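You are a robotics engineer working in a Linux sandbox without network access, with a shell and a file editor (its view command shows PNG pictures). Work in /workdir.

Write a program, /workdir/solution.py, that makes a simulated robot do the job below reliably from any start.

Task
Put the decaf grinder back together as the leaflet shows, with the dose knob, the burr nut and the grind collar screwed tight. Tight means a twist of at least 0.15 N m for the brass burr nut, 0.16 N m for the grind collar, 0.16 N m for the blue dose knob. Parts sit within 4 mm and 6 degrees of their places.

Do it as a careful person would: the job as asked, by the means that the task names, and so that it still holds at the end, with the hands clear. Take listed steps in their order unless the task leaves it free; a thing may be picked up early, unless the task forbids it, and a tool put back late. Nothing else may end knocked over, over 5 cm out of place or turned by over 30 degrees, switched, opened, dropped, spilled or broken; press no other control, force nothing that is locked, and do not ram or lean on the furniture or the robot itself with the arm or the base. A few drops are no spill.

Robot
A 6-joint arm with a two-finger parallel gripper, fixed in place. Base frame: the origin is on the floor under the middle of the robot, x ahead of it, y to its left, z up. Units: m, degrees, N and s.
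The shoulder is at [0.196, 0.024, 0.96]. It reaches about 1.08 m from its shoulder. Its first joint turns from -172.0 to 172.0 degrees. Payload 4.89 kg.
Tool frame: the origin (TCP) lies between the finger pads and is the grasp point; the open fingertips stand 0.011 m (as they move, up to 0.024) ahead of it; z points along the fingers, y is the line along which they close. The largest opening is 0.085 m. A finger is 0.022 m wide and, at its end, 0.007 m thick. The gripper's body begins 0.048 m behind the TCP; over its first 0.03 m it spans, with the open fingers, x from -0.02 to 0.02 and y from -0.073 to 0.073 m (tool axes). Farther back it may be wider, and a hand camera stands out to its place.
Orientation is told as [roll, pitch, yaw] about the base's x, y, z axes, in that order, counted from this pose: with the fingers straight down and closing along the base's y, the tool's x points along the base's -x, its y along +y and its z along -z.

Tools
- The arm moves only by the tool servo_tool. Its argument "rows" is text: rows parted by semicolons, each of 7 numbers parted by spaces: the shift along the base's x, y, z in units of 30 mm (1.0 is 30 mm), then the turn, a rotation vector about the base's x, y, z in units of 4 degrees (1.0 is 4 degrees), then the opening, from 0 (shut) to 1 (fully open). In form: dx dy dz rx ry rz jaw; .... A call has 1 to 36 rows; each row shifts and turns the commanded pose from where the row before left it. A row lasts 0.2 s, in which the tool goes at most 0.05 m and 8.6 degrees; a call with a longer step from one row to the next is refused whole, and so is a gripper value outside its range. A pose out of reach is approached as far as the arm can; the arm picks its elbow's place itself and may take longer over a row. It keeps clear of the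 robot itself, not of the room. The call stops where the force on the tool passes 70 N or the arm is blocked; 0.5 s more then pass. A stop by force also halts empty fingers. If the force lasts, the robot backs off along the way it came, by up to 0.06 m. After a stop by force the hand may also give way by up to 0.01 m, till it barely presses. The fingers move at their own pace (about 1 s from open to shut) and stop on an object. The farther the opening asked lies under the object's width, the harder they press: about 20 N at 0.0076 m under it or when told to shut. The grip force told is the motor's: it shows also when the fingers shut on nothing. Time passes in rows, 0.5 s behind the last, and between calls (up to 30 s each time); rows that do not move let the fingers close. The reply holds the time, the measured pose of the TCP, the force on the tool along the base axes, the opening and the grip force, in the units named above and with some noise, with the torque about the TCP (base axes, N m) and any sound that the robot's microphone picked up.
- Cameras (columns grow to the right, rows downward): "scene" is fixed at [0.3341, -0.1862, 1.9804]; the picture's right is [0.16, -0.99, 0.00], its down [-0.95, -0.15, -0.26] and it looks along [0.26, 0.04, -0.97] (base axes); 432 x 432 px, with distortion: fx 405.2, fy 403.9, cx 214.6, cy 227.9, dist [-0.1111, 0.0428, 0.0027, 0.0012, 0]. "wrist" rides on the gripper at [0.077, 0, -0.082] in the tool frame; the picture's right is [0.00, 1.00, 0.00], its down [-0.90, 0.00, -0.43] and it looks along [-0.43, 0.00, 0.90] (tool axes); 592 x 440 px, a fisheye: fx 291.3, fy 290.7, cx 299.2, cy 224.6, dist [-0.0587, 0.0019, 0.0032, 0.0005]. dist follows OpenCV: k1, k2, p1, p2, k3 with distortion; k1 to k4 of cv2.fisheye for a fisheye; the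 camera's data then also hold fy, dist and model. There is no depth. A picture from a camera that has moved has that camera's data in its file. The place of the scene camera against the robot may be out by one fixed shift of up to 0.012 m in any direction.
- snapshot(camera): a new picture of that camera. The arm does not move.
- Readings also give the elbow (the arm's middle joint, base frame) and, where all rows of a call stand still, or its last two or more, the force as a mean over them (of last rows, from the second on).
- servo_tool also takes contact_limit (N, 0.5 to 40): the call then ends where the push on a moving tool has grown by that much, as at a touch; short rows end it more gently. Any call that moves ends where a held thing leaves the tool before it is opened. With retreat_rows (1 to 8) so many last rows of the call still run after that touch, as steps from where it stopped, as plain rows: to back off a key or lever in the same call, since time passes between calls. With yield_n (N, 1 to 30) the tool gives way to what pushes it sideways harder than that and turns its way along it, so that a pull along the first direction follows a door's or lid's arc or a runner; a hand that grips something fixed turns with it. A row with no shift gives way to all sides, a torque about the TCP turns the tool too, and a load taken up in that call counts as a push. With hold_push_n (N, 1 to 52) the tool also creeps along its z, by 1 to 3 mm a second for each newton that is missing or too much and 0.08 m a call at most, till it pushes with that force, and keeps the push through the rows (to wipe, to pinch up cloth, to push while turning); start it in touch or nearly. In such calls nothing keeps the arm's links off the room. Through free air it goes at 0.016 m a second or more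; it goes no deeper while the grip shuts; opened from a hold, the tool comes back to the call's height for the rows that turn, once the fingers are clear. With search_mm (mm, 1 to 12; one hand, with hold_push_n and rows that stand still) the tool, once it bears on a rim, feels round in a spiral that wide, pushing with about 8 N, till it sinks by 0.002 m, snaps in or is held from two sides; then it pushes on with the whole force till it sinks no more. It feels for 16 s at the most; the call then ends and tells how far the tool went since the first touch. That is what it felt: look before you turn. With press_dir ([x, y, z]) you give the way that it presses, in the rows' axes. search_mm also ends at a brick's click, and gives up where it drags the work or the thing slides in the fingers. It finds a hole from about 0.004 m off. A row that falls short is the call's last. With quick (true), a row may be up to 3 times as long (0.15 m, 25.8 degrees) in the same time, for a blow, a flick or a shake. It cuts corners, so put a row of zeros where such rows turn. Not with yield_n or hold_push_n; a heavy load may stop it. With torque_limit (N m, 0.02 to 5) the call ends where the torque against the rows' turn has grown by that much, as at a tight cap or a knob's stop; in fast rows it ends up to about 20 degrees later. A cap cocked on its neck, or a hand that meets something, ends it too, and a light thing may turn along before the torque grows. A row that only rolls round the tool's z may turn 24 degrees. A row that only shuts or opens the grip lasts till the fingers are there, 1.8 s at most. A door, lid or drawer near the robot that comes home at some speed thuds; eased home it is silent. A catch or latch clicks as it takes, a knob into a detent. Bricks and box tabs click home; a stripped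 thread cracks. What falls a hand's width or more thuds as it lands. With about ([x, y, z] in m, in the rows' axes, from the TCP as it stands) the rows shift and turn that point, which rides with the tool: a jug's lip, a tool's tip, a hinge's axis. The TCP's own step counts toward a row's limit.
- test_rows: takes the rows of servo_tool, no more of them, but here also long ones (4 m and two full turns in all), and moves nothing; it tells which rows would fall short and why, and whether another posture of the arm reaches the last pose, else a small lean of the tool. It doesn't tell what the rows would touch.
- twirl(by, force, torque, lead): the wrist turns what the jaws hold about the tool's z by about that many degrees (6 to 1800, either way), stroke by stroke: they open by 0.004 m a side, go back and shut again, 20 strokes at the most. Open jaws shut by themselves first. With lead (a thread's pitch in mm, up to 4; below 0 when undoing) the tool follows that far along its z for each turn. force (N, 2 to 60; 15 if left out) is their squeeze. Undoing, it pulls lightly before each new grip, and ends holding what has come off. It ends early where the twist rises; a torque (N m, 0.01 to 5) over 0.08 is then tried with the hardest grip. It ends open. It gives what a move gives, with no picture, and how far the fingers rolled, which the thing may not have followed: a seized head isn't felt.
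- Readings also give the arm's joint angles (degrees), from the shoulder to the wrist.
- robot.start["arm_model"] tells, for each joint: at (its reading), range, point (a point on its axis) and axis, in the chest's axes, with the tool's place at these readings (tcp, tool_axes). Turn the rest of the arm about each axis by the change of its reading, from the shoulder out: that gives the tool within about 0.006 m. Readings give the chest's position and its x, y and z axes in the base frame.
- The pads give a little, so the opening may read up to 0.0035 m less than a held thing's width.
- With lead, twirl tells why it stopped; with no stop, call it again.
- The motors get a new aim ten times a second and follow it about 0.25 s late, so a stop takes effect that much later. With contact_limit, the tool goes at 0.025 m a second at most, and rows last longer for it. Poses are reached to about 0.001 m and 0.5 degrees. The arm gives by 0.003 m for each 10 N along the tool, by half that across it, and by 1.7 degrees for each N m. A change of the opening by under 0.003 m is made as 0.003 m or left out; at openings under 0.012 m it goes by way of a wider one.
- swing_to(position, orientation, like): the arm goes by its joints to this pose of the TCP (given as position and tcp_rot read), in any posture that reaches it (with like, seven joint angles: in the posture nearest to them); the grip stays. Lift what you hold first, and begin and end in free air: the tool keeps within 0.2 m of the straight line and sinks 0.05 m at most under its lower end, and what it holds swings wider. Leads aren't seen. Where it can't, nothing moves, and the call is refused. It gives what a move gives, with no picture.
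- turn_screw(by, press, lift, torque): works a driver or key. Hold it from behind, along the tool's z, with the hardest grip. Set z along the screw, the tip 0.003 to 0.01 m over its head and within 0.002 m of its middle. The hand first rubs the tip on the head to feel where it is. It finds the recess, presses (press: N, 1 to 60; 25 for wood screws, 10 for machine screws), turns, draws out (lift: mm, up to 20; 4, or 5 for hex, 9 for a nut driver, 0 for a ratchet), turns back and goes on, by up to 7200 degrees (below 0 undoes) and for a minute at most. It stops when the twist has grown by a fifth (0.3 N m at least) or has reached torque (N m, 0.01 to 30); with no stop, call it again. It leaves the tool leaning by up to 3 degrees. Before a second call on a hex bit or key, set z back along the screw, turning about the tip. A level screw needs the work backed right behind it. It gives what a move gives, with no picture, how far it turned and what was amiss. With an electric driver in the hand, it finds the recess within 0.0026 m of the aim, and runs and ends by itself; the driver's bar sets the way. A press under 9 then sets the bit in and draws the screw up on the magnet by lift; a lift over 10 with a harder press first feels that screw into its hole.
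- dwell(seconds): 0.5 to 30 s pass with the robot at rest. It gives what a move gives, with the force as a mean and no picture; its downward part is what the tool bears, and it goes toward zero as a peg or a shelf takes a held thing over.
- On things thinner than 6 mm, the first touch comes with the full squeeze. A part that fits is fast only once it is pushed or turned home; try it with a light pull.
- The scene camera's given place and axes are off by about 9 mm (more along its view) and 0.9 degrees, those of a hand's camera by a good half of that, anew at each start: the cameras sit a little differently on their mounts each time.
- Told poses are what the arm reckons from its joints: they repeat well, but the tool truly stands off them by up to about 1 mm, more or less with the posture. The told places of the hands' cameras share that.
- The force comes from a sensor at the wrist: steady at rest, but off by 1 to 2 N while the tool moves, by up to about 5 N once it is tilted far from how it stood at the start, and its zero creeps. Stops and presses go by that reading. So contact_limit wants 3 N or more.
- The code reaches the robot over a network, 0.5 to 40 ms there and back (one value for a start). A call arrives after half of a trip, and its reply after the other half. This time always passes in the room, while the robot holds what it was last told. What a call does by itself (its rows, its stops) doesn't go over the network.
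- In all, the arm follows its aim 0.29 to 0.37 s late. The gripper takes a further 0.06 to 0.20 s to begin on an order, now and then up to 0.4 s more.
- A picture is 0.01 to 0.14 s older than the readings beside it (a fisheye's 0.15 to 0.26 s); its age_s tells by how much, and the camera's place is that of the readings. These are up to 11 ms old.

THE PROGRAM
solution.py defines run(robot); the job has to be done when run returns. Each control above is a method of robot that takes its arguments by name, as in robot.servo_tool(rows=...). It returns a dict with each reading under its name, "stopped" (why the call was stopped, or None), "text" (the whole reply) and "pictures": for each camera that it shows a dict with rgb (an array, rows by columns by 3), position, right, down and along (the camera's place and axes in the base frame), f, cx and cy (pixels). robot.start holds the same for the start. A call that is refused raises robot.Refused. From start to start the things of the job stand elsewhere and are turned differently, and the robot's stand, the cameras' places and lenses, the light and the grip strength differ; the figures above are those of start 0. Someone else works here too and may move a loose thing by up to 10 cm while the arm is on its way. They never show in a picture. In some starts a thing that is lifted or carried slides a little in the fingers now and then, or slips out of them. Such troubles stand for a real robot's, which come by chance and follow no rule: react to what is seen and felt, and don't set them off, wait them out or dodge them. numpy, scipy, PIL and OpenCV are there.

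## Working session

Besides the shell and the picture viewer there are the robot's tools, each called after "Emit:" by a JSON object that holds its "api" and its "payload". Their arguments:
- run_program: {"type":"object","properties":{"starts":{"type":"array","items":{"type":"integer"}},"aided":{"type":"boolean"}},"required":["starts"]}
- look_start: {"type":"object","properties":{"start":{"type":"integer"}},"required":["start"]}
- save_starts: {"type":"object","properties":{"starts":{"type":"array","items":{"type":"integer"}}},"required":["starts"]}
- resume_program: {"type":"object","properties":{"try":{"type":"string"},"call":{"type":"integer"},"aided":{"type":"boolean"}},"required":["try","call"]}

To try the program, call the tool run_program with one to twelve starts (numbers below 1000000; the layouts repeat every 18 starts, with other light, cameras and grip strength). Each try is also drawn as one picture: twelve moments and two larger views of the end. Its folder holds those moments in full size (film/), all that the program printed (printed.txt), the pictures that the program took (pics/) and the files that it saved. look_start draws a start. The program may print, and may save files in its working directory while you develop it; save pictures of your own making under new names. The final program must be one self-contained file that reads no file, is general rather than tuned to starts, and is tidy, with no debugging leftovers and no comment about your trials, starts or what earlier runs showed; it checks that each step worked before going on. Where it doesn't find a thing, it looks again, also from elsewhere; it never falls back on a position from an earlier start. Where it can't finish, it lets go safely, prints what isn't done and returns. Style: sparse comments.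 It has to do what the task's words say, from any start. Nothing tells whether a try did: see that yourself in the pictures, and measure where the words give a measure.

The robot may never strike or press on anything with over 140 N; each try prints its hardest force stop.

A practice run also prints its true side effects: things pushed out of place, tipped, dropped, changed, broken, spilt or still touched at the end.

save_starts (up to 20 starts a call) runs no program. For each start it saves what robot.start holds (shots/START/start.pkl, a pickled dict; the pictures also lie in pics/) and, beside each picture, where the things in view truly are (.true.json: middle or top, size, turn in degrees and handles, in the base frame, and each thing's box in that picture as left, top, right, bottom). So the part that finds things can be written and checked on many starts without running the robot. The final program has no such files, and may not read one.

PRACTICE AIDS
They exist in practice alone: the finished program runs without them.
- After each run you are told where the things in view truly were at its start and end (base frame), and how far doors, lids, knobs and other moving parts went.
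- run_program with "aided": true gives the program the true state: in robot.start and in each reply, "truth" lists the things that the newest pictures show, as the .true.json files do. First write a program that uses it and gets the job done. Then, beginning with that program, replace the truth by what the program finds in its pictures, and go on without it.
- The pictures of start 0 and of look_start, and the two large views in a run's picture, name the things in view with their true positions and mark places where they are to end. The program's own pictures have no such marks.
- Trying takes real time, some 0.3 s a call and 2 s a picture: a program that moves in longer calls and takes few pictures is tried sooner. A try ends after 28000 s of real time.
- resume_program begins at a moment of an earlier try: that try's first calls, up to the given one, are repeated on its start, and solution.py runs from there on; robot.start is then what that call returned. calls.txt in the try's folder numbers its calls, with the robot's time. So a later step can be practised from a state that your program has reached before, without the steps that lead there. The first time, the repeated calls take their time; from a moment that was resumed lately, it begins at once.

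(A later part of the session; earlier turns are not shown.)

```bash
cd /workdir; cat src/25_* src/30_* src/40_* src/45_*
```

```text
def lid_shape(r, tone):
    return Shape(Round(0, 5.3, r - 6), Round(5.3, 8, r, tone=tone), Round(8, 10.5, r, top=10.2, tone=tone),
                 Round(10.5, 28.3, 10.2, tone='dark'), step=2)


SHAPES = {
    'grinder': GRINDER,
    'leaflet': LEAFLET_ROOM,
    'wall': WALL,
    'pan': Shape(Block((-47.5, 47.5), (-44.5, 44.5), (3, 14.5), tone='dark'), Block((-43, 43), (-40, 40), (0, 3)),
                 Block((-66, -47.5), (-10.5, 10.5), (3, 26), tone='dark')),
    'star': Shape(Round(0, 26, 10.9, bore=4), *[Block((9, 38), (-1.3, 1.3), (0, 12), a) for a in range(0, 360, 60)],
                  step=1.5),
    'sweeper': Shape(Round(0, 15.4, 10.9, bore=4.1, tone='green'),
                     *[Block((9, 36.2), (-4.3, 4.3), (0, 2.6), a, tone='green') for a in (0, 180)], step=1.5),
    'knob': Shape(Round(0, 12.5, 11.9, bore=4, tone='blue'), step=1),
    'ring': Shape(Round(0, 62, 46.8, bore=44.2), clear=True),
    'doser lid': lid_shape(49, None),
    'burr': Shape(Round(0, 11.6, 31.8), Round(11.6, 25.5, 10.9, bore=4, tone='brass'), step=1.5),
    'nut': Shape(Round(0, 12.5, 9.8, bore=4, tone='brass'), step=1),
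    'spring': Shape(Round(0, 16, 5.6, tone='coil'), step=1),
    'carrier': Shape(Round(0, 25, 31.3, bore=14.8), Round(25, 53.7, 20.3, bore=14.8),
                     *[Round(20, 25, 7.7, bore=3.4, at=p[:2] / MM) for p in POSTS],
                     *[Block((30, 39), (-5.4, 5.4), (20, 25), heading(p)) for p in POSTS], step=1.5),
    'collar': Shape(Round(0, 38, 58.7, bore=21.2, tone='dark'), Round(38, 57.8, 26.9, bore=21.2, tone='dark')),
    'pin': Shape(Round(0, 22.5, 2.9), Round(22.5, 44.5, 6.6, tone='red'), step=1),
    'hopper': Shape(Round(0, 12.5, 12.8, bore=10, tone='amber'), Round(12.5, 33.5, 22.4, bore=10, tone='amber'),
                    Round(33.5, 70.3, 22.4, top=54.7, wall=2.8, tone='amber'),
                    Round(70.3, 99.8, 54.7, wall=2.8, tone='amber')),
    'guard': Shape(Round(0, 18.8, 19.3, tone='dark'), Round(18.8, 29, 19.3, top=5.6, tone='dark'),
                   Round(29, 59.8, 5.6, tone='dark'), step=1.5),
    'hopper lid': lid_shape(56.7, 'dark'),
    'board': Shape(Block((-85, 85), (-30, 30), (0, 8), tone='wood'), Round(8, 22, 10, at=(60, 0), tone='wood'),
                   *[Round(8, 16, 1.7, at=(x, 0)) for x in (-60, -20, 20)], step=3),
    'stand': Shape(Round(0, 5, 45, tone='wood'), Round(5, 13, 19, bore=14, tone='wood'), step=3),
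}

# The turn, in degrees, after which a thing looks the same again; the other things are round.
PERIODS = {'pan': 360, 'star': 60, 'sweeper': 180, 'carrier': 120, 'board': 360}
REVERSIBLE = ('knob', 'nut', 'ring', 'spring')
# The tilts at which a round thing can lie on its side.
TILTS = {'hopper': (60.5,), 'spring': (90,), 'pin': (90,), 'knob': (90,), 'nut': (90,), 'ring': (90,),
         'guard': (90, 108.5)}
def told_camera(picture):
    u, _, vt = np.linalg.svd(np.array([picture[k] for k in ('right', 'down', 'along')], float).T)
    return Pose(picture['position'], u @ vt)


class View:
    """A picture of the hand's fisheye camera.

    Its masks mark the pixels within the lens's rim (frame), those clear of the hand as well (free),
    and those that no known thing covers either (open).
    """

    def __init__(self, picture, tool, gap, mount):
        self.rgb, self.tool, self.gap = picture['rgb'], tool, gap
        self.told = told_camera(picture)
        self.camera = self.told * mount
        self.focal = np.array([picture['f'], picture.get('fy', picture['f'])])
        self.centre = np.array([picture['cx'], picture['cy']])
        self.dist = picture['dist']
        self.soft = cv2.GaussianBlur(np.sqrt(self.rgb.astype(np.float32) / 255), (0, 0), 0.8)
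        self.white = np.percentile(self.soft, 85, axis=(0, 1)).astype(np.float32)
        self.cache = {}
        rows, cols = self.rgb.shape[:2]
        v, u = np.mgrid[:rows, :cols]
        self.frame = np.uint8((np.hypot(u - self.centre[0], v - self.centre[1]) < cols / 2 - 12) & (v > 2) & (v < rows - 3))
        hand = self.paint(finger_shape(round(gap / MM)).solids, tool)
        self.free = self.open = self.frame * (1 - cv2.dilate(hand, np.ones((5, 5), np.uint8)))

    def lens(self, Q):
        x, y, z = Q[..., 0], Q[..., 1], Q[..., 2]
        r = np.hypot(x, y) + 1e-12
        t = np.minimum(np.arctan2(r, z), 1.7)
        k, s = self.dist, t * t
        g = t * (1 + s * (k[0] + s * (k[1] + s * (k[2] + s * k[3])))) / r
        return np.stack([x * g, y * g], -1) * self.focal + self.centre

    def project(self, P):
        return self.lens((P - self.camera.p) @ self.camera.R)

    def shows(self, P):
        return sample(self.open, self.project(P), cv2.INTER_NEAREST) > 0

    def paint(self, solids, pose, mask=None, above=-math.inf):
        """The pixels that some solids cover, as far as they rise above a height."""
        mask = np.zeros(self.rgb.shape[:2], np.uint8) if mask is None else mask
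        for solid in solids:
            uv = self.project(np.maximum(pose(solid.hull), (-math.inf, -math.inf, above)))
            cv2.fillConvexPoly(mask, cv2.convexHull(np.round(uv * 8).astype(np.int32)), 1, shift=3)
        return mask

    def draw(self, shape, pose, mask):
        """Marks the pixels along a shape's edges."""
        key = (shape, pose.p.tobytes())
        if key not in self.cache:
            P, T = shape.outline(pose.inv()(self.camera.p))
            self.cache[key] = np.int32(np.round(self.project(pose(np.stack([P - T * shape.step, P + T * shape.step], 1)))))
        cv2.polylines(mask, self.cache[key], False, 1, 1)

    def find_white(self, table):
        """Takes the colour of the table top, given as points on it, for white."""
        uv = self.project(table[np.argsort(np.linalg.norm(table - self.camera.p, axis=1))[:len(table) // 3]])
        shown = sample(self.free, uv, cv2.INTER_NEAREST) > 0
        if shown.sum() > 20:
            self.white = np.percentile(sample(self.soft, uv[shown]), 75, axis=0).astype(np.float32)

    def tone(self, name):
        """How much each pixel looks like the named material, from 0 to 1."""
        if name not in self.cache:
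            c = np.maximum(self.soft / self.white, 0.02)
            bright, red, blue = c.max(2), np.log(c[..., 0] / c[..., 1]), np.log(c[..., 2] / c[..., 1])
            self.cache[name] = {
                'dark': lambda: ramp(bright, 0.8, 0.6),
                'red': lambda: ramp(red + blue, 0.05, 0.17) * ramp(red, 0.08, 0.18),
                'blue': lambda: ramp(blue - red, 0.1, 0.25) * ramp(blue, 0.03, 0.12),
                'green': lambda: ramp(red, -0.03, -0.1) * ramp(blue, -0.02, -0.09),
                'brass': lambda: ramp(blue, -0.08, -0.2) * ramp(red, -0.08, -0.02) * ramp(bright, 0.4, 0.55),
                'amber': lambda: ramp(red - blue, 0.08, 0.2) * ramp(bright, 0.4, 0.55),
                'wood': lambda: ramp(red - blue, 0.04, 0.1) * ramp(bright, 0.55, 0.7),
                'coil': lambda: ramp(busyness(c), 0.004, 0.024),
            }[name]()
        return self.cache[name]

    @property
    def grain(self):
        if 'grain' not in self.cache:
            self.cache['grain'] = np.dstack(edge_directions(self.soft))
        return self.cache['grain']

    def trace(self, uv, across, reach):
        """How far along `across` the strongest edge lies from each point, and its strength."""
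        s = np.arange(-reach - 0.75, reach + 0.76, 0.25)
        line = uv[:, None] + s[:, None] * across[:, None]
        along = across[:, None, ::-1] * (1, -1)
        profile = sum(sample(self.soft, line + k * along, cv2.INTER_CUBIC) for k in (-1, 0, 1)) / 3
        slope = np.linalg.norm(profile[:, 4:] - profile[:, :-4], axis=2)
        peak = slope[:, 1:-1] * ((slope[:, 1:-1] >= slope[:, 2:]) & (slope[:, 1:-1] >= slope[:, :-2]))
        s = s[3:-3]
        best = (peak * (1 - 0.5 * (s / (reach + 0.5)) ** 2)).argmax(1)
        return s[best], peak[np.arange(len(uv)), best]


def ramp(value, zero, one):
    return np.clip((value - zero) / (one - zero), 0, 1)


def gradient_products(image):
    gx, gy = (cv2.Sobel(image, cv2.CV_32F, k, 1 - k, scale=1 / 8) for k in (1, 0))
    return [cv2.transform(a * b, np.full((1, 3), 1 / 3)) for a, b in ((gx, gx), (gy, gy), (gx, gy))]


def edge_directions(image, faint=0.008):
    """Cosine and sine of twice the gradient's angle, fading where the image is flat."""
    xx, yy, xy = gradient_products(image)
    energy = xx + yy + faint ** 2
    return (xx - yy) / energy, 2 * xy / energy


def busyness(image):
    """Large where the image changes in all directions at once, as on a coil; small along plain edges."""
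    xx, yy, xy = (cv2.GaussianBlur(k, (0, 0), 1.5) for k in gradient_products(image))
    return np.sqrt(np.maximum(xx + yy - np.hypot(xx - yy, 2 * xy), 0) / 2)


def doubled(n):
    return np.stack([n[:, 0] ** 2 - n[:, 1] ** 2, 2 * n[:, 0] * n[:, 1]], 1)


def sample(image, uv, how=cv2.INTER_LINEAR):
    shape = uv.shape[:-1]
    flat = uv.reshape(-1, 2).astype(np.float32)
    padded = np.zeros((len(flat) // 1024 + 1, 1024, 2), np.float32)
    padded.reshape(-1, 2)[:len(flat)] = flat
    out = cv2.remap(image, padded, None, how)
    return out.reshape((-1,) + image.shape[2:])[:len(flat)].reshape(shape + image.shape[2:])


def across_edges(project, P, T):
    uv = project(P)
    t = project(P + T * 1e-4) - uv
    t /= np.linalg.norm(t, axis=-1, keepdims=True) + 1e-12
    return uv, t[..., ::-1] * (1, -1)


def fit_edges(targets, x, spread, reaches):
    """Moves model edges onto picture edges.

    Each target is (view, place, outline): place(x) is the model's pose in the camera's frame, and
    outline(eye) gives its edges. spread is how far each unknown may be expected from its first value.
    Returns the unknowns and the share of edge points that were matched.
    """
    x0, spread = np.array(x, float), np.array(spread, float)
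    x, share = x0.copy(), 0.0
    for reach in reaches:
        matches, total = [], 0
        for view, place, outline, masked in targets:
            pose = place(x)
            P, T = outline(pose.inv().p)
            uv, across = across_edges(lambda Q: view.lens(pose(Q)), P, T)
            if masked is not None:
                shown = sample(masked, uv, cv2.INTER_NEAREST) > 0
                P, uv, across = P[shown], uv[shown], across[shown]
            if len(P):
                shift, strength = view.trace(uv, across, reach)
                good = strength > 0.012
                total += len(P)
                matches.append((view, place, P[good], (uv + shift[:, None] * across)[good], across[good],
                                np.minimum(strength[good] / 0.04, 1)))
        if sum(len(m[2]) for m in matches) < 8:
            return x, 0.0

        def misses(y):
            return np.concatenate([((v.lens(place(y)(P)) - hit) * across).sum(1)
                                   for v, place, P, hit, across, _ in matches])

        trust = np.concatenate([m[5] for m in matches])
        r = misses(x)
        J = np.stack([(misses(x + d * 0.01) - r) / 0.01 for d in np.diag(spread)], 1)
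        step = np.zeros(len(x))
        for width in np.geomspace(reach / 2, max(reach / 5, 0.4), 5):
            w = trust / (1 + ((r + J @ step) / width) ** 2)
            step = -np.linalg.solve(J.T @ (J * w[:, None]) + np.eye(len(x)), J.T @ (w * r) + (x - x0) / spread)
        x = x + step * spread
        share = float((abs(r + J @ step) < 0.8).sum() / total)
    return x, share
def find_grinder(view, table):
    """The rough pose of the teal base plate, from its outline on the table; None if it is not seen."""
    cell = 5 * MM
    x, y = np.meshgrid(np.arange(0.1, 1.3, cell), np.arange(-1.0, 1.0, cell))
    uv = view.project(np.stack([x, y, 0 * x + table + 15 * MM], -1))
    rgb = sample(view.soft, uv) ** 2
    seen = sample(view.free, uv, cv2.INTER_NEAREST) > 0
    white = np.percentile(rgb[seen], 85, axis=0)
    r, g, b = np.moveaxis(rgb / white, -1, 0)
    teal = (seen & (g > 1.15 * r + 0.01) & (b > 1.3 * r + 0.01) & (b > g) & (r < 0.5)).astype(np.float32)
    teal = np.maximum(teal, np.float32(0.6) * (seen & (r < 0.3) & (g > 0.95 * r)))
    light = (seen & (np.minimum(r, g) > 0.45)).astype(np.float32)
    u, v = np.meshgrid(*[np.arange(-44, 45) * cell] * 2)
    best = (0.0, None, None)
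    for yaw in range(-90, 90, 3):
        c, s, _ = toward(yaw)
        out = np.maximum(abs(u * c + v * s) - 155 * MM, abs(v * c - u * s) - 72 * MM)
        rim, around = (out < 0) & (out > -25 * MM), (out > 3 * MM) & (out < 25 * MM)
        score = (cv2.filter2D(teal - 0.5 * light, -1, rim / rim.sum())
                 + cv2.filter2D(0.5 * light - teal, -1, around / around.sum()))
        k = np.unravel_index(score.argmax(), score.shape)
        if score[k] > best[0]:
            best = (score[k], vec(x[k], y[k], table), yaw)
    if best[0] < 0.55:
        return None

    def edge_share(pose):
        target = (view, lambda q: view.camera.inv() * pose.moved(vec(*q)), GRINDER.outline, view.free)
        return fit_edges([target], (0, 0), (5 * MM, 5 * MM), (4, 2, 1.5))[1]

    return max((Pose(best[1] + toward(yaw) * 15 * MM, spin(UP, yaw)) for yaw in (best[2], best[2] + 180)),
               key=edge_share)


def calibrate(views, grinder):
    """The grinder's pose and the camera's error on its mount, from views of the grinder and the finger pads."""
    def mount(x):
        return Pose(x[4:7], cv2.Rodrigues(x[7:])[0])

    def pose(x):
        return Pose(grinder.p + x[:3], spin(UP, x[3]) @ grinder.R)

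    targets = []
    for v in views:
        targets += [(v, lambda q, v=v: (v.told * mount(q)).inv() * pose(q), GRINDER.outline, v.free),
                    (v, lambda q, v=v: (v.told * mount(q)).inv() * v.tool, lambda eye, v=v: pad_edges(v.gap), None)]
    spread = [8 * MM, 8 * MM, 5 * MM, 3] + [6 * MM] * 3 + [0.01] * 3
    x, share = fit_edges(targets, np.zeros(10), spread, (16, 14, 12, 10, 8, 6, 4, 3, 2, 1.5, 1.5))
    return pose(x), mount(x), share
class Sweep:
    """What several views show on level planes over a patch of the table."""
    CELL, LEVEL = 2 * MM, 4 * MM

    def __init__(self, views, frame, xs, ys):
        self.views, self.frame, self.cache = views, frame, {}
        self.x, self.y = (lo + np.arange(math.ceil((hi - lo) / self.CELL / 8) * 8) * self.CELL for lo, hi in (xs, ys))

    def layer(self, level, tone):
        """One plane's map of a tone, or its two maps of edge directions."""
        if (level, tone) not in self.cache:
            size = (len(self.x), len(self.y))
            x, y = np.meshgrid(self.x.reshape(-1, 4).mean(1), self.y.reshape(-1, 4).mean(1))
            P = self.frame(np.stack([x, y, 0 * x + level * self.LEVEL], -1))
            total = np.zeros((2 if tone else 3,) + size[::-1], np.float32)
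            for v in self.views:
                d = v.camera.p - P
                w = ramp(d[..., 2] / np.linalg.norm(d, axis=2), 0.6, 0.95) * (0.3 / np.linalg.norm(d, axis=2)) ** 2
                if w.any():
                    uv = cv2.resize(np.float32(v.project(P)), size)
                    w = cv2.resize(np.float32(w), size) * cv2.remap(v.open, uv, None, cv2.INTER_NEAREST)
                    flat = cv2.remap(v.tone(tone) if tone else v.soft, uv, None, cv2.INTER_LINEAR)
                    for sums, values in zip(total, (1, flat) if tone else (1, *edge_directions(flat))):
                        sums += w * values
            self.cache[level, tone] = [np.pad(k / (total[0] + 0.2), 70) for k in total[1:]]
        return self.cache[level, tone]

    def gather(self, P, tone, weights):
        total = np.zeros((len(self.y), len(self.x)), np.float32)
        for (i, j, k), w in zip(np.round(P / (self.CELL, self.CELL, self.LEVEL)).astype(int), weights):
            for plane, weight in zip(self.layer(k, tone), w):
                cv2.scaleAdd(plane[70 + j:70 + j + len(self.y), 70 + i:70 + i + len(self.x)], weight, total, total)
        return np.maximum(total / len(P), 0)

    def score(self, shape, pose):
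        """How well the shape, posed so, fits at each cell."""
        P, T, skins = shape.from_above(pose.R[2])
        scores = [self.gather(pose(Q), tone, np.ones((len(Q), 1))) for tone, Q in skins.items()]
        if 'coil' not in skins:
            scores.append(self.gather(pose(P), None, -doubled(T @ pose.R.T)))
        return np.prod(scores, axis=0) ** (1 / len(scores))

    def candidates(self, shape, poses, count):
        best, which = np.full((len(self.y), len(self.x)), -1.0), 0
        for k, pose in enumerate(poses):
            score = self.score(shape, pose)
            best, which = np.maximum(best, score), np.where(score > best, k, which)
        rows, cols = np.nonzero(best >= cv2.dilate(best, np.ones((9, 9), np.uint8)))
        order = np.argsort(-best[rows, cols])[:count]
        return [(best[j, i], self.frame * poses[which[j, i]].moved(vec(self.x[i], self.y[j])))
                for j, i in zip(rows[order], cols[order])]


def best_views(views, P, count=4):
    def worth(v):
        d = v.camera.p - P.mean(0)
        return ramp(v.shows(P).mean(), 0.2, 0.9) * (ramp(unit(d)[2], 0.45, 0.9) + 0.01) / norm(d)

    ranked = sorted(views, key=worth, reverse=True)[:count]
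    return [v for v in ranked if worth(v) > 0.05 * worth(ranked[0])]


def likeness(shape, pose, views, trust=0.0):
    """How well the edges and the colours of a shape show at a pose, up to 1; trust is the share that edges alone earn."""
    edges, rims, tones = [], [], []
    for v in views:
        eye = pose.inv()(v.camera.p)
        P, T = shape.outline(eye)
        uv, across = across_edges(lambda Q: v.project(pose(Q)), P, T)
        shown = sample(v.open, uv, cv2.INTER_NEAREST) > 0
        cover = v.paint(shape.solids, pose)
        rim = sample(cover, uv + 2 * across, cv2.INTER_NEAREST) != sample(cover, uv - 2 * across, cv2.INTER_NEAREST)
        strength = (sample(v.grain, uv) * doubled(across)).sum(1)
        edges.append(strength[shown])
        rims.append(strength[shown & rim])
        for tone in sorted(set(shape.tones) - {''}):
            Q = thinned(shape.skin[shape.tones == tone], 150)
            uv = v.project(pose(Q[~shape.hides(Q, eye)]))
            tones.append(sample(v.tone(tone), uv)[sample(v.open, uv, cv2.INTER_NEAREST) > 0])

    def mean(lists):
        return float(sum(k.sum() for k in lists) / (sum(map(len, lists)) + 8))

    return (mean(edges) + mean(rims)) / 2 * (min(trust + mean(tones) / 0.45, 1) if tones else 1)


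def refine(shape, pose, views, reaches=(6, 4, 3, 2, 1.5), rise=0.3 * MM, tip=1e-4):
    """The pose that fits the edges best; rise and tip tell how far its height and its tilt are in doubt."""
    def place(x):
        return pose.turned(cv2.Rodrigues(np.radians(x[3:]))[0], pose(shape.middle)).moved(x[:3])

    targets = [(v, lambda x, v=v: v.camera.inv() * place(x), shape.outline, v.open) for v in views]
    return place(fit_edges(targets, np.zeros(6), (3 * MM, 3 * MM, rise, tip, tip, 4), reaches)[0])


def sag(shape, pose, view, pivot, axis, keyed):
    """The pose of a held thing that may have slid down, tipped about an axis or, if it is keyed, turned."""
    def place(x):
        return pose.turned(spin(axis, x[1]) @ spin(UP, x[2]), pivot).moved(x[0] * UP)

    target = (view, lambda x: view.camera.inv() * place(x), shape.outline, view.open)
    freedoms = [(0, 0)] + [(3, 0)] * int(shape.radius > 22 * MM) + [(0, 4)] * keyed
    best = (0.3, pose)
    for (tip, turn), z in itertools.product(freedoms, (0, -4, -8)):
        for yaw in {0, -1.5 * turn, 1.5 * turn}:
            x = fit_edges([target], (z * MM, 0, yaw), (4 * MM, tip + 0.001, turn + 0.001), (4, 3, 2, 1.5))[0]
            score = likeness(shape, place(x), [view], 0.6) - 8 * abs(x[0]) - 0.015 * (tip + turn)
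            best = max(best, (score, place(x)), key=lambda fit: fit[0])
    return best[1]


def match_outline(shape, poses, views, reach=6 * MM, rises=(0,)):
    """The best of the poses, shifted so that the shape covers what looks like a coil; and how well it does."""
    steps = np.arange(-reach, reach, reach / 20)
    shifts = np.stack(np.meshgrid(steps, steps, rises), -1).reshape(-1, 3)
    best = (-1.0, None)
    for pose in poses:
        scores = []
        for v in views:
            middle = pose(shape.middle)
            half = int(1.6 * shape.radius * v.focal[0] / norm(middle - v.camera.p)) + 3
            centre, uv = v.project(middle), v.project(middle + shifts)
            fine = np.zeros((8 * half + 4,) * 2, np.uint8)
            hull = cv2.convexHull(np.int32(np.round((v.project(pose(shape.corners)) - centre + half) * 4 + 1.5)))
            cv2.polylines(cv2.fillConvexPoly(fine, hull, 255), [hull], True, 255, 7)
            cover = cv2.resize(np.float32(fine), None, fx=0.25, fy=0.25, interpolation=cv2.INTER_AREA)
            slack = int(abs(uv - centre).max()) + 2
            patch = cv2.getRectSubPix(v.tone('coil') * v.open, (2 * (half + slack) + 1,) * 2, tuple(centre))
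            match = cv2.matchTemplate(patch, cv2.GaussianBlur(cover, (0, 0), 1.8), cv2.TM_CCOEFF_NORMED)
            scores.append(sample(match, uv - centre + slack, cv2.INTER_CUBIC))
        score = np.mean(scores, axis=0)
        if score.max() > best[0]:
            best = (float(score.max()), pose.moved(shifts[score.argmax()]))
    return best
```

```bash
cd /workdir; cat src/47_* src/50_* src/55_*
```

```text
SUPPORTS = {'board': ('pin', 'spring'), 'stand': ('hopper',)}
BY_SIZE = (('board', 'pan', 'ring', 'doser lid', 'burr', 'carrier', 'collar', 'hopper', 'hopper lid', 'star'),
           ('stand', 'sweeper', 'knob', 'nut', 'pin', 'guard'), ('spring',))
BACKGROUND = ('leaflet', 'wall')
BOARD_TOP = 8 * MM
TABLE = np.array([(-0.29, 0.39), (-0.59, 0.59)])
PLAUSIBLE, SURE = 0.38, 0.5


def kind_of(name):
    return name.rstrip(' 123')


def resting(shape, R):
    """A shape's pose with the orientation R, on the table and over the origin."""
    return Pose(-(R @ shape.middle) * (1, 1, 0) - (shape.corners @ R.T)[:, 2].min() * UP, R)


def ways_to_rest(kind, tilt):
    """The poses in which a thing rests on the table at a tilt."""
    shape = SHAPES[kind]
    period = PERIODS.get(kind, 1) if tilt == 0 else 180 if kind in REVERSIBLE else 360
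    step = min(math.degrees(4.5 * MM / shape.radius), 15) * (2 if tilt and shape.radius > 30 * MM else 1)
    return [resting(shape, spin(UP, yaw) @ spin((0, 1, 0), tilt)) for yaw in np.arange(0, period, step)]


@functools.cache
def ways_to_lean(kind):
    """Poses at all the tilts in which a thing may be left after a fall."""
    shape = SHAPES[kind]
    step = 30 if shape.radius < 20 * MM else 10 if kind in ('ring', 'doser lid', 'hopper lid', 'collar') else 15
    most = {'pan': 30, 'pin': 180, 'guard': 120, 'hopper': 120}.get(kind, 90)
    turns = [spin(UP, yaw) @ spin((0, 1, 0), tilt) @ spin(UP, roll)
             for tilt in range(0, most + 1, step) for roll in range(0, PERIODS.get(kind, 1), step)
             for yaw in np.linspace(0, 360, int(360 / step * math.sin(math.radians(tilt))) + 1, endpoint=False)]
    return [resting(shape, R) for R in turns]


def footprint(points):
    return cv2.convexHull(np.float32(points[:, :2]))


def inside(outline, p):
    """How far a point lies inside a footprint."""
    return cv2.pointPolygonTest(outline, tuple(p[:2]), True)


class Thing:
    """A thing at a pose. It is perched if it rests on more than the table, the board or the stand."""

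    def __init__(self, kind, pose, loose=True, perched=False, score=0.0):
        self.kind, self.shape, self.pose = kind, SHAPES[kind], pose
        self.loose, self.perched, self.score = loose, perched, score

    @property
    def centre(self):
        return self.pose(self.shape.middle)

    @property
    def corners(self):
        return self.pose(self.shape.corners)

    @property
    def bottom(self):
        return self.corners[:, 2].min()

    @property
    def stable_tilt(self):
        return min((0, *TILTS.get(self.kind, ())), key=lambda tilt: abs(tilt - self.pose.tilt))

    def reversed(self):
        return Thing(self.kind, self.pose.turned(spin(self.pose.R[:, 1], 180), self.centre), self.loose, self.perched)

    def levelled(self):
        """The pose, tipped to the nearest tilt at which the thing rests on a level top."""
        return self.pose.turned(spin(toward(heading(self.pose.axis) + 90), self.stable_tilt - self.pose.tilt), self.centre)

    def distance(self, P):
        return self.shape.distance((P - self.pose.p) @ self.pose.R)

    def gap_to(self, other):
        return other.distance(self.pose(thinned(self.shape.skin, 1500))).min()

    def clashes(self, other):
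        """Whether the two take up the same room, by more than a rough find explains."""
        if self.kind in SUPPORTS.get(other.kind, ()) or other.kind in SUPPORTS.get(self.kind, ()):
            return False
        pairs = [(self, other), (other, self)][:1 + other.loose]
        if other.loose and not any(k.perched or k.pose.tilt > 20 or k.kind == 'board' for k in (self, other)):
            return any(inside(footprint(a.corners), b.centre) > -0.6 * inside(footprint(b.corners), b.centre)
                       for a, b in pairs)
        return any(a.gap_to(b) < -4.5 * MM for a, b in pairs) or norm(self.centre - other.centre) < 10 * MM


class Scene:
    """Where the things stand, as far as is known."""

    def __init__(self, grinder):
        self.frame, self.table = grinder, grinder.p[2]
        self.things = {kind: Thing(kind, grinder, loose=False) for kind in ('grinder', *BACKGROUND)}
        self.phantoms = []
        x, y = np.meshgrid(np.arange(-0.26, 0.14, 0.02), np.arange(-0.58, 0.58, 0.02))
        self.tabletop = grinder(np.c_[x.ravel(), y.ravel(), 0 * x.ravel()])

    def distances(self, points, radii, skip=(), within=0.025):
        """How far some balls are from each of the things that they come near."""
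        found = {}
        for name, thing in self.things.items():
            near = np.linalg.norm(points - thing.centre, axis=1) - radii < thing.shape.radius + within
            if name not in skip and near.any():
                found[name] = min(within, (thing.distance(points[near]) - radii[near]).min())
        return found

    def floors(self, thing):
        """The heights of the table, the board or the stand that a thing may rest on where it is."""
        board = self.things.get('board')
        within = inside(footprint(board.corners), thing.centre) if board and thing.kind not in SUPPORTS else -1
        rises = [0] * (within < 4 * MM) + [BOARD_TOP] * (within > -4 * MM)
        return self.table + np.array(rises + [5 * MM] * (thing.kind == 'hopper' and thing.pose.tilt < 10))

    def mask(self, view, skip=(), level=None, edges=True):
        """Closes the parts of a picture that show known things; or only their edges and what rises well above a level."""
        covered = np.zeros_like(view.free)
        for name, thing in self.things.items():
            if name not in skip and name not in BACKGROUND:
                solids = [k for k in thing.shape.solids[name in SUPPORTS:]
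                          if level is None or thing.pose(k.hull)[:, 2].max() > level + 15 * MM]
                view.paint(solids, thing.pose, covered, level or 0.0)
                if edges and len(solids) < len(thing.shape.solids):
                    view.draw(thing.shape, thing.pose, covered)
        if edges:
            view.draw(TABLE_TOP, self.frame, covered)
        view.open = view.free * (1 - cv2.dilate(covered, np.ones((3, 3), np.uint8)))

    def unmask(self, view, name, thing=None, edges=False):
        """Closes the parts of a picture where other things may hide this one."""
        thing = thing or self.things[name]
        raised = thing.perched or thing.bottom > self.table + 14 * MM
        self.mask(view, [name], thing.corners[:, 2].max() if raised else None, edges)

    def examine(self, thing, views, trust=0.0):
        """The thing as it fits the views best near its pose, with a score for how well it shows."""
        kind, shape = thing.kind, thing.shape
        views = best_views(views, thinned(thing.corners, 60))
        if not views:
            return Thing(kind, thing.pose, perched=thing.perched)
        if kind == 'spring':
            return self.examine_spring(thing, views)
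        fits = []
        if thing.perched:
            thing = Thing(kind, refine(shape, thing.pose, views, (8, 6, 4, 3, 2, 1.5), 4 * MM, 6))
            thing = thing.reversed() if kind in REVERSIBLE and thing.pose.tilt > 90 else thing
            fits = [(thing.pose, True, -0.05)]
            thing = Thing(kind, thing.levelled()) if abs(thing.stable_tilt - thing.pose.tilt) < 12 else None
            if thing:
                fits.append((refine(shape, thing.pose, views, rise=4 * MM), True, -0.025))
        for rise in self.floors(thing) - thing.bottom if thing else ():
            if abs(rise) < 5 * MM or not fits:
                fits.append((refine(shape, lifted(thing.pose, rise), views), False, 0))
        best = max((Thing(kind, pose, perched=perched, score=likeness(shape, pose, views, trust) + handicap)
                    for pose, perched, handicap in fits), key=lambda fit: fit.score)
        if kind not in PERIODS and best.pose.tilt < 0.5:
            best.pose = Pose(best.pose.p, self.frame.R)
        return best

    def examine_spring(self, thing, views):
        fits = []
        for z, perched in [(z, False) for z in self.floors(thing) if abs(z - thing.bottom) < 10 * MM] + [(thing.bottom, True)] * thing.perched:
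            poses = [Pose((*thing.centre[:2], z), self.frame.R) * k for tilt in (0, 90) for k in ways_to_rest('spring', tilt)]
            score, pose = match_outline(thing.shape, poses, views, rises=np.arange(-6, 7, 2) * MM if perched else (0,))
            fits.append(Thing('spring', pose, perched=perched, score=score - 0.02 * perched))
        return max(fits, key=lambda fit: fit.score)

    def find(self, names, views, patch=TABLE):
        """Looks for things that rest on a patch of the table; the large ones first, to mask them."""
        for kinds in BY_SIZE:
            for count in (3, 8):
                wanted = [name for name in names if kind_of(name) in kinds and name not in self.things]
                if wanted:
                    for view in views:
                        self.mask(view, edges='spring' not in kinds)
                    sweep, found = Sweep(views, self.frame, *patch), []
                    for kind in sorted(set(map(kind_of, wanted))):
                        rises = (0, BOARD_TOP) if kind in SUPPORTS['board'] else (0,)
                        for tilts in [(0, 90)] if kind == 'spring' else [(tilt,) for tilt in (0, *TILTS.get(kind, ()))]:
                            poses = [lifted(k, z) for tilt in tilts for k in ways_to_rest(kind, tilt) for z in rises]
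                            found += self.propose(kind, sweep, poses, count + 3 * (kind == 'spring'), perched=False)
                    self.admit(wanted, found)

    def propose(self, kind, sweep, poses, count, perched):
        for rough, pose in sweep.candidates(SHAPES[kind], poses, count):
            thing = self.examine(Thing(kind, pose, perched=perched), sweep.views)
            shown = max(view.shows(thinned(thing.corners, 100)).mean() for view in sweep.views)
            thing.score = (thing.score * rough - 0.08 if kind == 'spring' else thing.score) * ramp(shown, 0.1, 0.6)
            yield thing

    def storeys(self, patch, margin):
        """The heights over a patch of the table on which something may lie, each with the patch that it spans."""
        found = {(0, 0, 0): patch}
        for name, thing in self.things.items():
            for solid in thing.shape.solids if name not in BACKGROUND else ():
                P = self.frame.inv()(thing.pose(solid.hull))
                span = np.clip(np.c_[P.min(0) - margin, P.max(0) + margin][:2], patch[:, :1], patch[:, 1:])
                if np.ptp(P[:, :2], axis=0).min() > 15 * MM and np.ptp(span, axis=1).min() > margin:
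                    found.setdefault((round(P[:, 2].max() / 0.008) * 0.008, *np.round(P.mean(0)[:2] / 0.05)), span)
        return [(key[0], span) for key, span in found.items()]

    def find_perched(self, name, views, patch):
        """Looks for a thing at any tilt, on the table or on other things; keeps the better of this find and the last."""
        kind, last = kind_of(name), self.things.pop(name, None)
        found, shape = [last] * bool(last), SHAPES[kind]
        poses = [k for tilt in (0, 90) for k in ways_to_rest(kind, tilt)] if kind == 'spring' else ways_to_lean(kind)
        for height, span in self.storeys(patch, 0.5 * shape.radius):
            for view in views:
                self.mask(view, level=self.table + height + min(shape.height, 20 * MM), edges=kind != 'spring')
            hanging = [lifted(k, height - k.p[2]) for k in poses if k.tilt < 50 and 8 * MM < k.p[2] < height]
            found += self.propose(kind, Sweep(views, self.frame, *span), [lifted(k, height) for k in poses] + hanging,
                                  2 if height else 5, perched=True)
        self.admit([name], found)

    def admit(self, names, found):
        """Takes the best of some finds, as far as they can be real, for the things of these names."""
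        for thing in sorted(found, key=lambda thing: -thing.score):
            name = next((n for n in names if kind_of(n) == thing.kind and n not in self.things), None)
            if name and thing.score > PLAUSIBLE and self.possible(thing):
                self.things[name] = thing

    def possible(self, thing):
        """Whether a find is borne by something, takes no other thing's room, and is no print or known phantom."""
        others = [other for name, other in self.things.items() if name not in BACKGROUND]
        steady = thing.kind in PERIODS or abs(thing.pose.tilt - thing.stable_tilt) < 12
        borne = steady and abs(thing.bottom - self.table) < 6 * MM or min(map(thing.gap_to, others)) < 8 * MM
        printed = self.things['leaflet'].distance(thing.centre) < -25 * MM
        refuted = any(k.kind == thing.kind and norm(k.centre - thing.centre) < 12 * MM for k in self.phantoms)
        return borne and not printed and not refuted and not any(map(thing.clashes, others))
SHOULDER = vec(0.06, 0, 0.96)
TWIST_RANGE = 168


class Posture:
    """How the arm stands, elbow up, for a pose of the tool."""
    UPPER, FORE = 0.425, 0.392

    def __init__(self, tool):
        self.wrist, self.axis = tool.p - 0.242 * tool.axis, tool.axis
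        out = (self.wrist - SHOULDER) * (1, 1, 0)
        self.bearing = heading(out) - math.degrees(math.asin(0.134 / max(norm(out), 0.134)))
        self.ahead, self.side = toward(self.bearing), toward(self.bearing + 90)
        back = unit(np.cross(self.side, tool.axis))
        self.knuckle = self.wrist + 0.1 * back
        self.span = math.hypot((self.knuckle - SHOULDER) @ self.ahead, self.knuckle[2] - SHOULDER[2])
        self.twist = math.degrees(math.atan2(np.cross(tool.R[:, 0], back) @ tool.axis, back @ tool.R[:, 0]))
        self.in_reach = 0.15 < self.span < self.UPPER + self.FORE - 0.008
        self.sound = self.in_reach and abs(self.twist) < TWIST_RANGE and abs(self.side @ tool.axis) < 0.9

    def balls(self):
        """Centres and radii of balls that cover the forearm and the wrist."""
        end = self.knuckle - 0.127 * self.side
        cosine = (self.UPPER ** 2 + self.span ** 2 - self.FORE ** 2) / (2 * self.UPPER * self.span)
        rise = math.asin((end[2] - SHOULDER[2]) / self.span) + math.acos(np.clip(cosine, -1, 1))
        elbow = SHOULDER + self.UPPER * (math.cos(rise) * self.ahead + math.sin(rise) * UP)
        centres = [*np.linspace(elbow, end, 8), (end + self.knuckle) / 2, self.knuckle, self.wrist,
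                   self.wrist + 0.06 * self.axis]
        return np.array(centres), np.array([48] * 7 + [60, 50, 62, 60, 46]) * MM


def within_reach(pose):
    """The pose, drawn toward the shoulder until the arm reaches it."""
    for _ in range(100):
        posture = Posture(pose)
        if posture.in_reach:
            break
        pose = pose.moved(posture.ahead * math.copysign(5 * MM, 0.5 - posture.span))
    return pose


def split_turn(R):
    """A tool orientation as the rotation vector that tips it and the yaw before that."""
    tip = unit(np.cross(-UP, R[:, 2])) * math.radians(angle_between(-UP, R[:, 2]))
    return tip, heading((cv2.Rodrigues(-tip)[0] @ R @ FINGERS_DOWN)[:, 0])


def blend(a, b):
    """The degrees of turn from pose a to b, and the tool's axes at any share of it; the wrist stays within its range."""
    tips, yaws = [], []
    for pose in (a, b):
        (tip, yaw), posture = split_turn(pose.R), Posture(pose)
        tips.append(tip)
        yaws.append(posture.bearing + posture.twist + wrap(yaw - posture.bearing - posture.twist))
    swing = math.degrees(norm(tips[1] - tips[0])) + abs(yaws[1] - yaws[0])
    return swing, lambda t: (cv2.Rodrigues(tips[0] + t * (tips[1] - tips[0]))[0]
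                             @ tool_axes(yaws[0] + t * (yaws[1] - yaws[0])))


def between(a, b, step=0.048, turn=8.0):
    """Poses that lead straight from a to b."""
    swing, axes = blend(a, b)
    n = max(1, math.ceil(norm(b.p - a.p) / step), math.ceil(swing / turn))
    return [Pose(a.p + t * (b.p - a.p), axes(t)) for t in np.arange(1, n + 1) / n]


def backed(tool, distance):
    return tool.moved(-distance * tool.axis)


def lifted(pose, height):
    return pose.moved(height * UP)
STILL = np.zeros(6)


def row(shift=(0, 0, 0), turn=(0, 0, 0)):
    return np.r_[np.asarray(shift) / 0.03, np.asarray(turn) / 4]


class Hand:
    """Moves the tool and takes its pictures."""

    def __init__(self, robot):
        self.robot, self.reading = robot, robot.start
        self.jaw, self.mount = 1.0, Pose()
        self.from_camera = told_camera(robot.start['pictures']['wrist']).inv() * self.pose

    @property
    def pose(self):
        R = Rotation.from_euler('xyz', self.reading['tcp_rot'], degrees=True).as_matrix()
        return Pose(self.reading['position'], R @ FINGERS_DOWN)

    @property
    def gap(self):
        return self.reading['finger_gap']

    @property
    def span(self):
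        """The widest that the fingers stand or are about to."""
        return max(self.gap, self.jaw * FULL_GAP)

    def look(self):
        picture = self.robot.snapshot(camera='wrist')['pictures']['wrist']
        return View(picture, told_camera(picture) * self.from_camera, self.gap, self.mount)

    def send(self, rows, **options):
        """Runs the rows; returns why they stopped, if they did."""
        for i in range(0, len(rows), 36):
            text = '; '.join(' '.join(f'{v:.5f}' for v in (*r, self.jaw)) for r in rows[i:i + 36])
            self.reading = self.robot.servo_tool(rows=text, **options)
            if self.reading['stopped']:
                break
        return self.reading['stopped']

    def move(self, *poses, step=0.048, rest=3):
        rows, last = [], self.pose
        for pose in poses:
            if rows and angle_between(rows[-1][:3], pose.p - last.p) > 60:
                rows.append(STILL)
            for now in between(last, pose, step):
                rows.append(row(now.p - last.p, Rotation.from_matrix(now.R @ last.R.T).as_rotvec(degrees=True)))
                last = now
        return self.send(rows + [STILL] * rest)

    def shift(self, by, step=0.02, rest=0, **options):
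        n = max(1, math.ceil(norm(by) / step))
        return self.send([row(by / n)] * n + [STILL] * rest, **options)

    def settle(self, pose, point, tolerance=0.35 * MM):
        """Brings the tool to a pose despite the joints' friction; point, in the tool frame, matters most."""
        for _ in range(5):
            miss = pose(point) - self.pose(point)
            turn = Rotation.from_matrix(pose.R @ self.pose.R.T).magnitude()
            if norm(miss[:2]) < tolerance and abs(miss[2]) < 1.5 * MM and turn < math.radians(0.5):
                return None
            stopped = self.move(pose, step=0.01, rest=1)
            if stopped:
                return stopped

    def set_gap(self, gap):
        self.jaw = float(np.clip(gap / FULL_GAP, 0, 1))
        return self.send([STILL])

    def twirl(self, **options):
        """Turns what is between the fingers; returns how far they rolled and why they stopped, if they did."""
        self.reading = self.robot.twirl(**options)
        self.jaw = self.gap / FULL_GAP
        return self.reading.get('fingers rolled', 0.0), self.reading['stopped'] or ''
```

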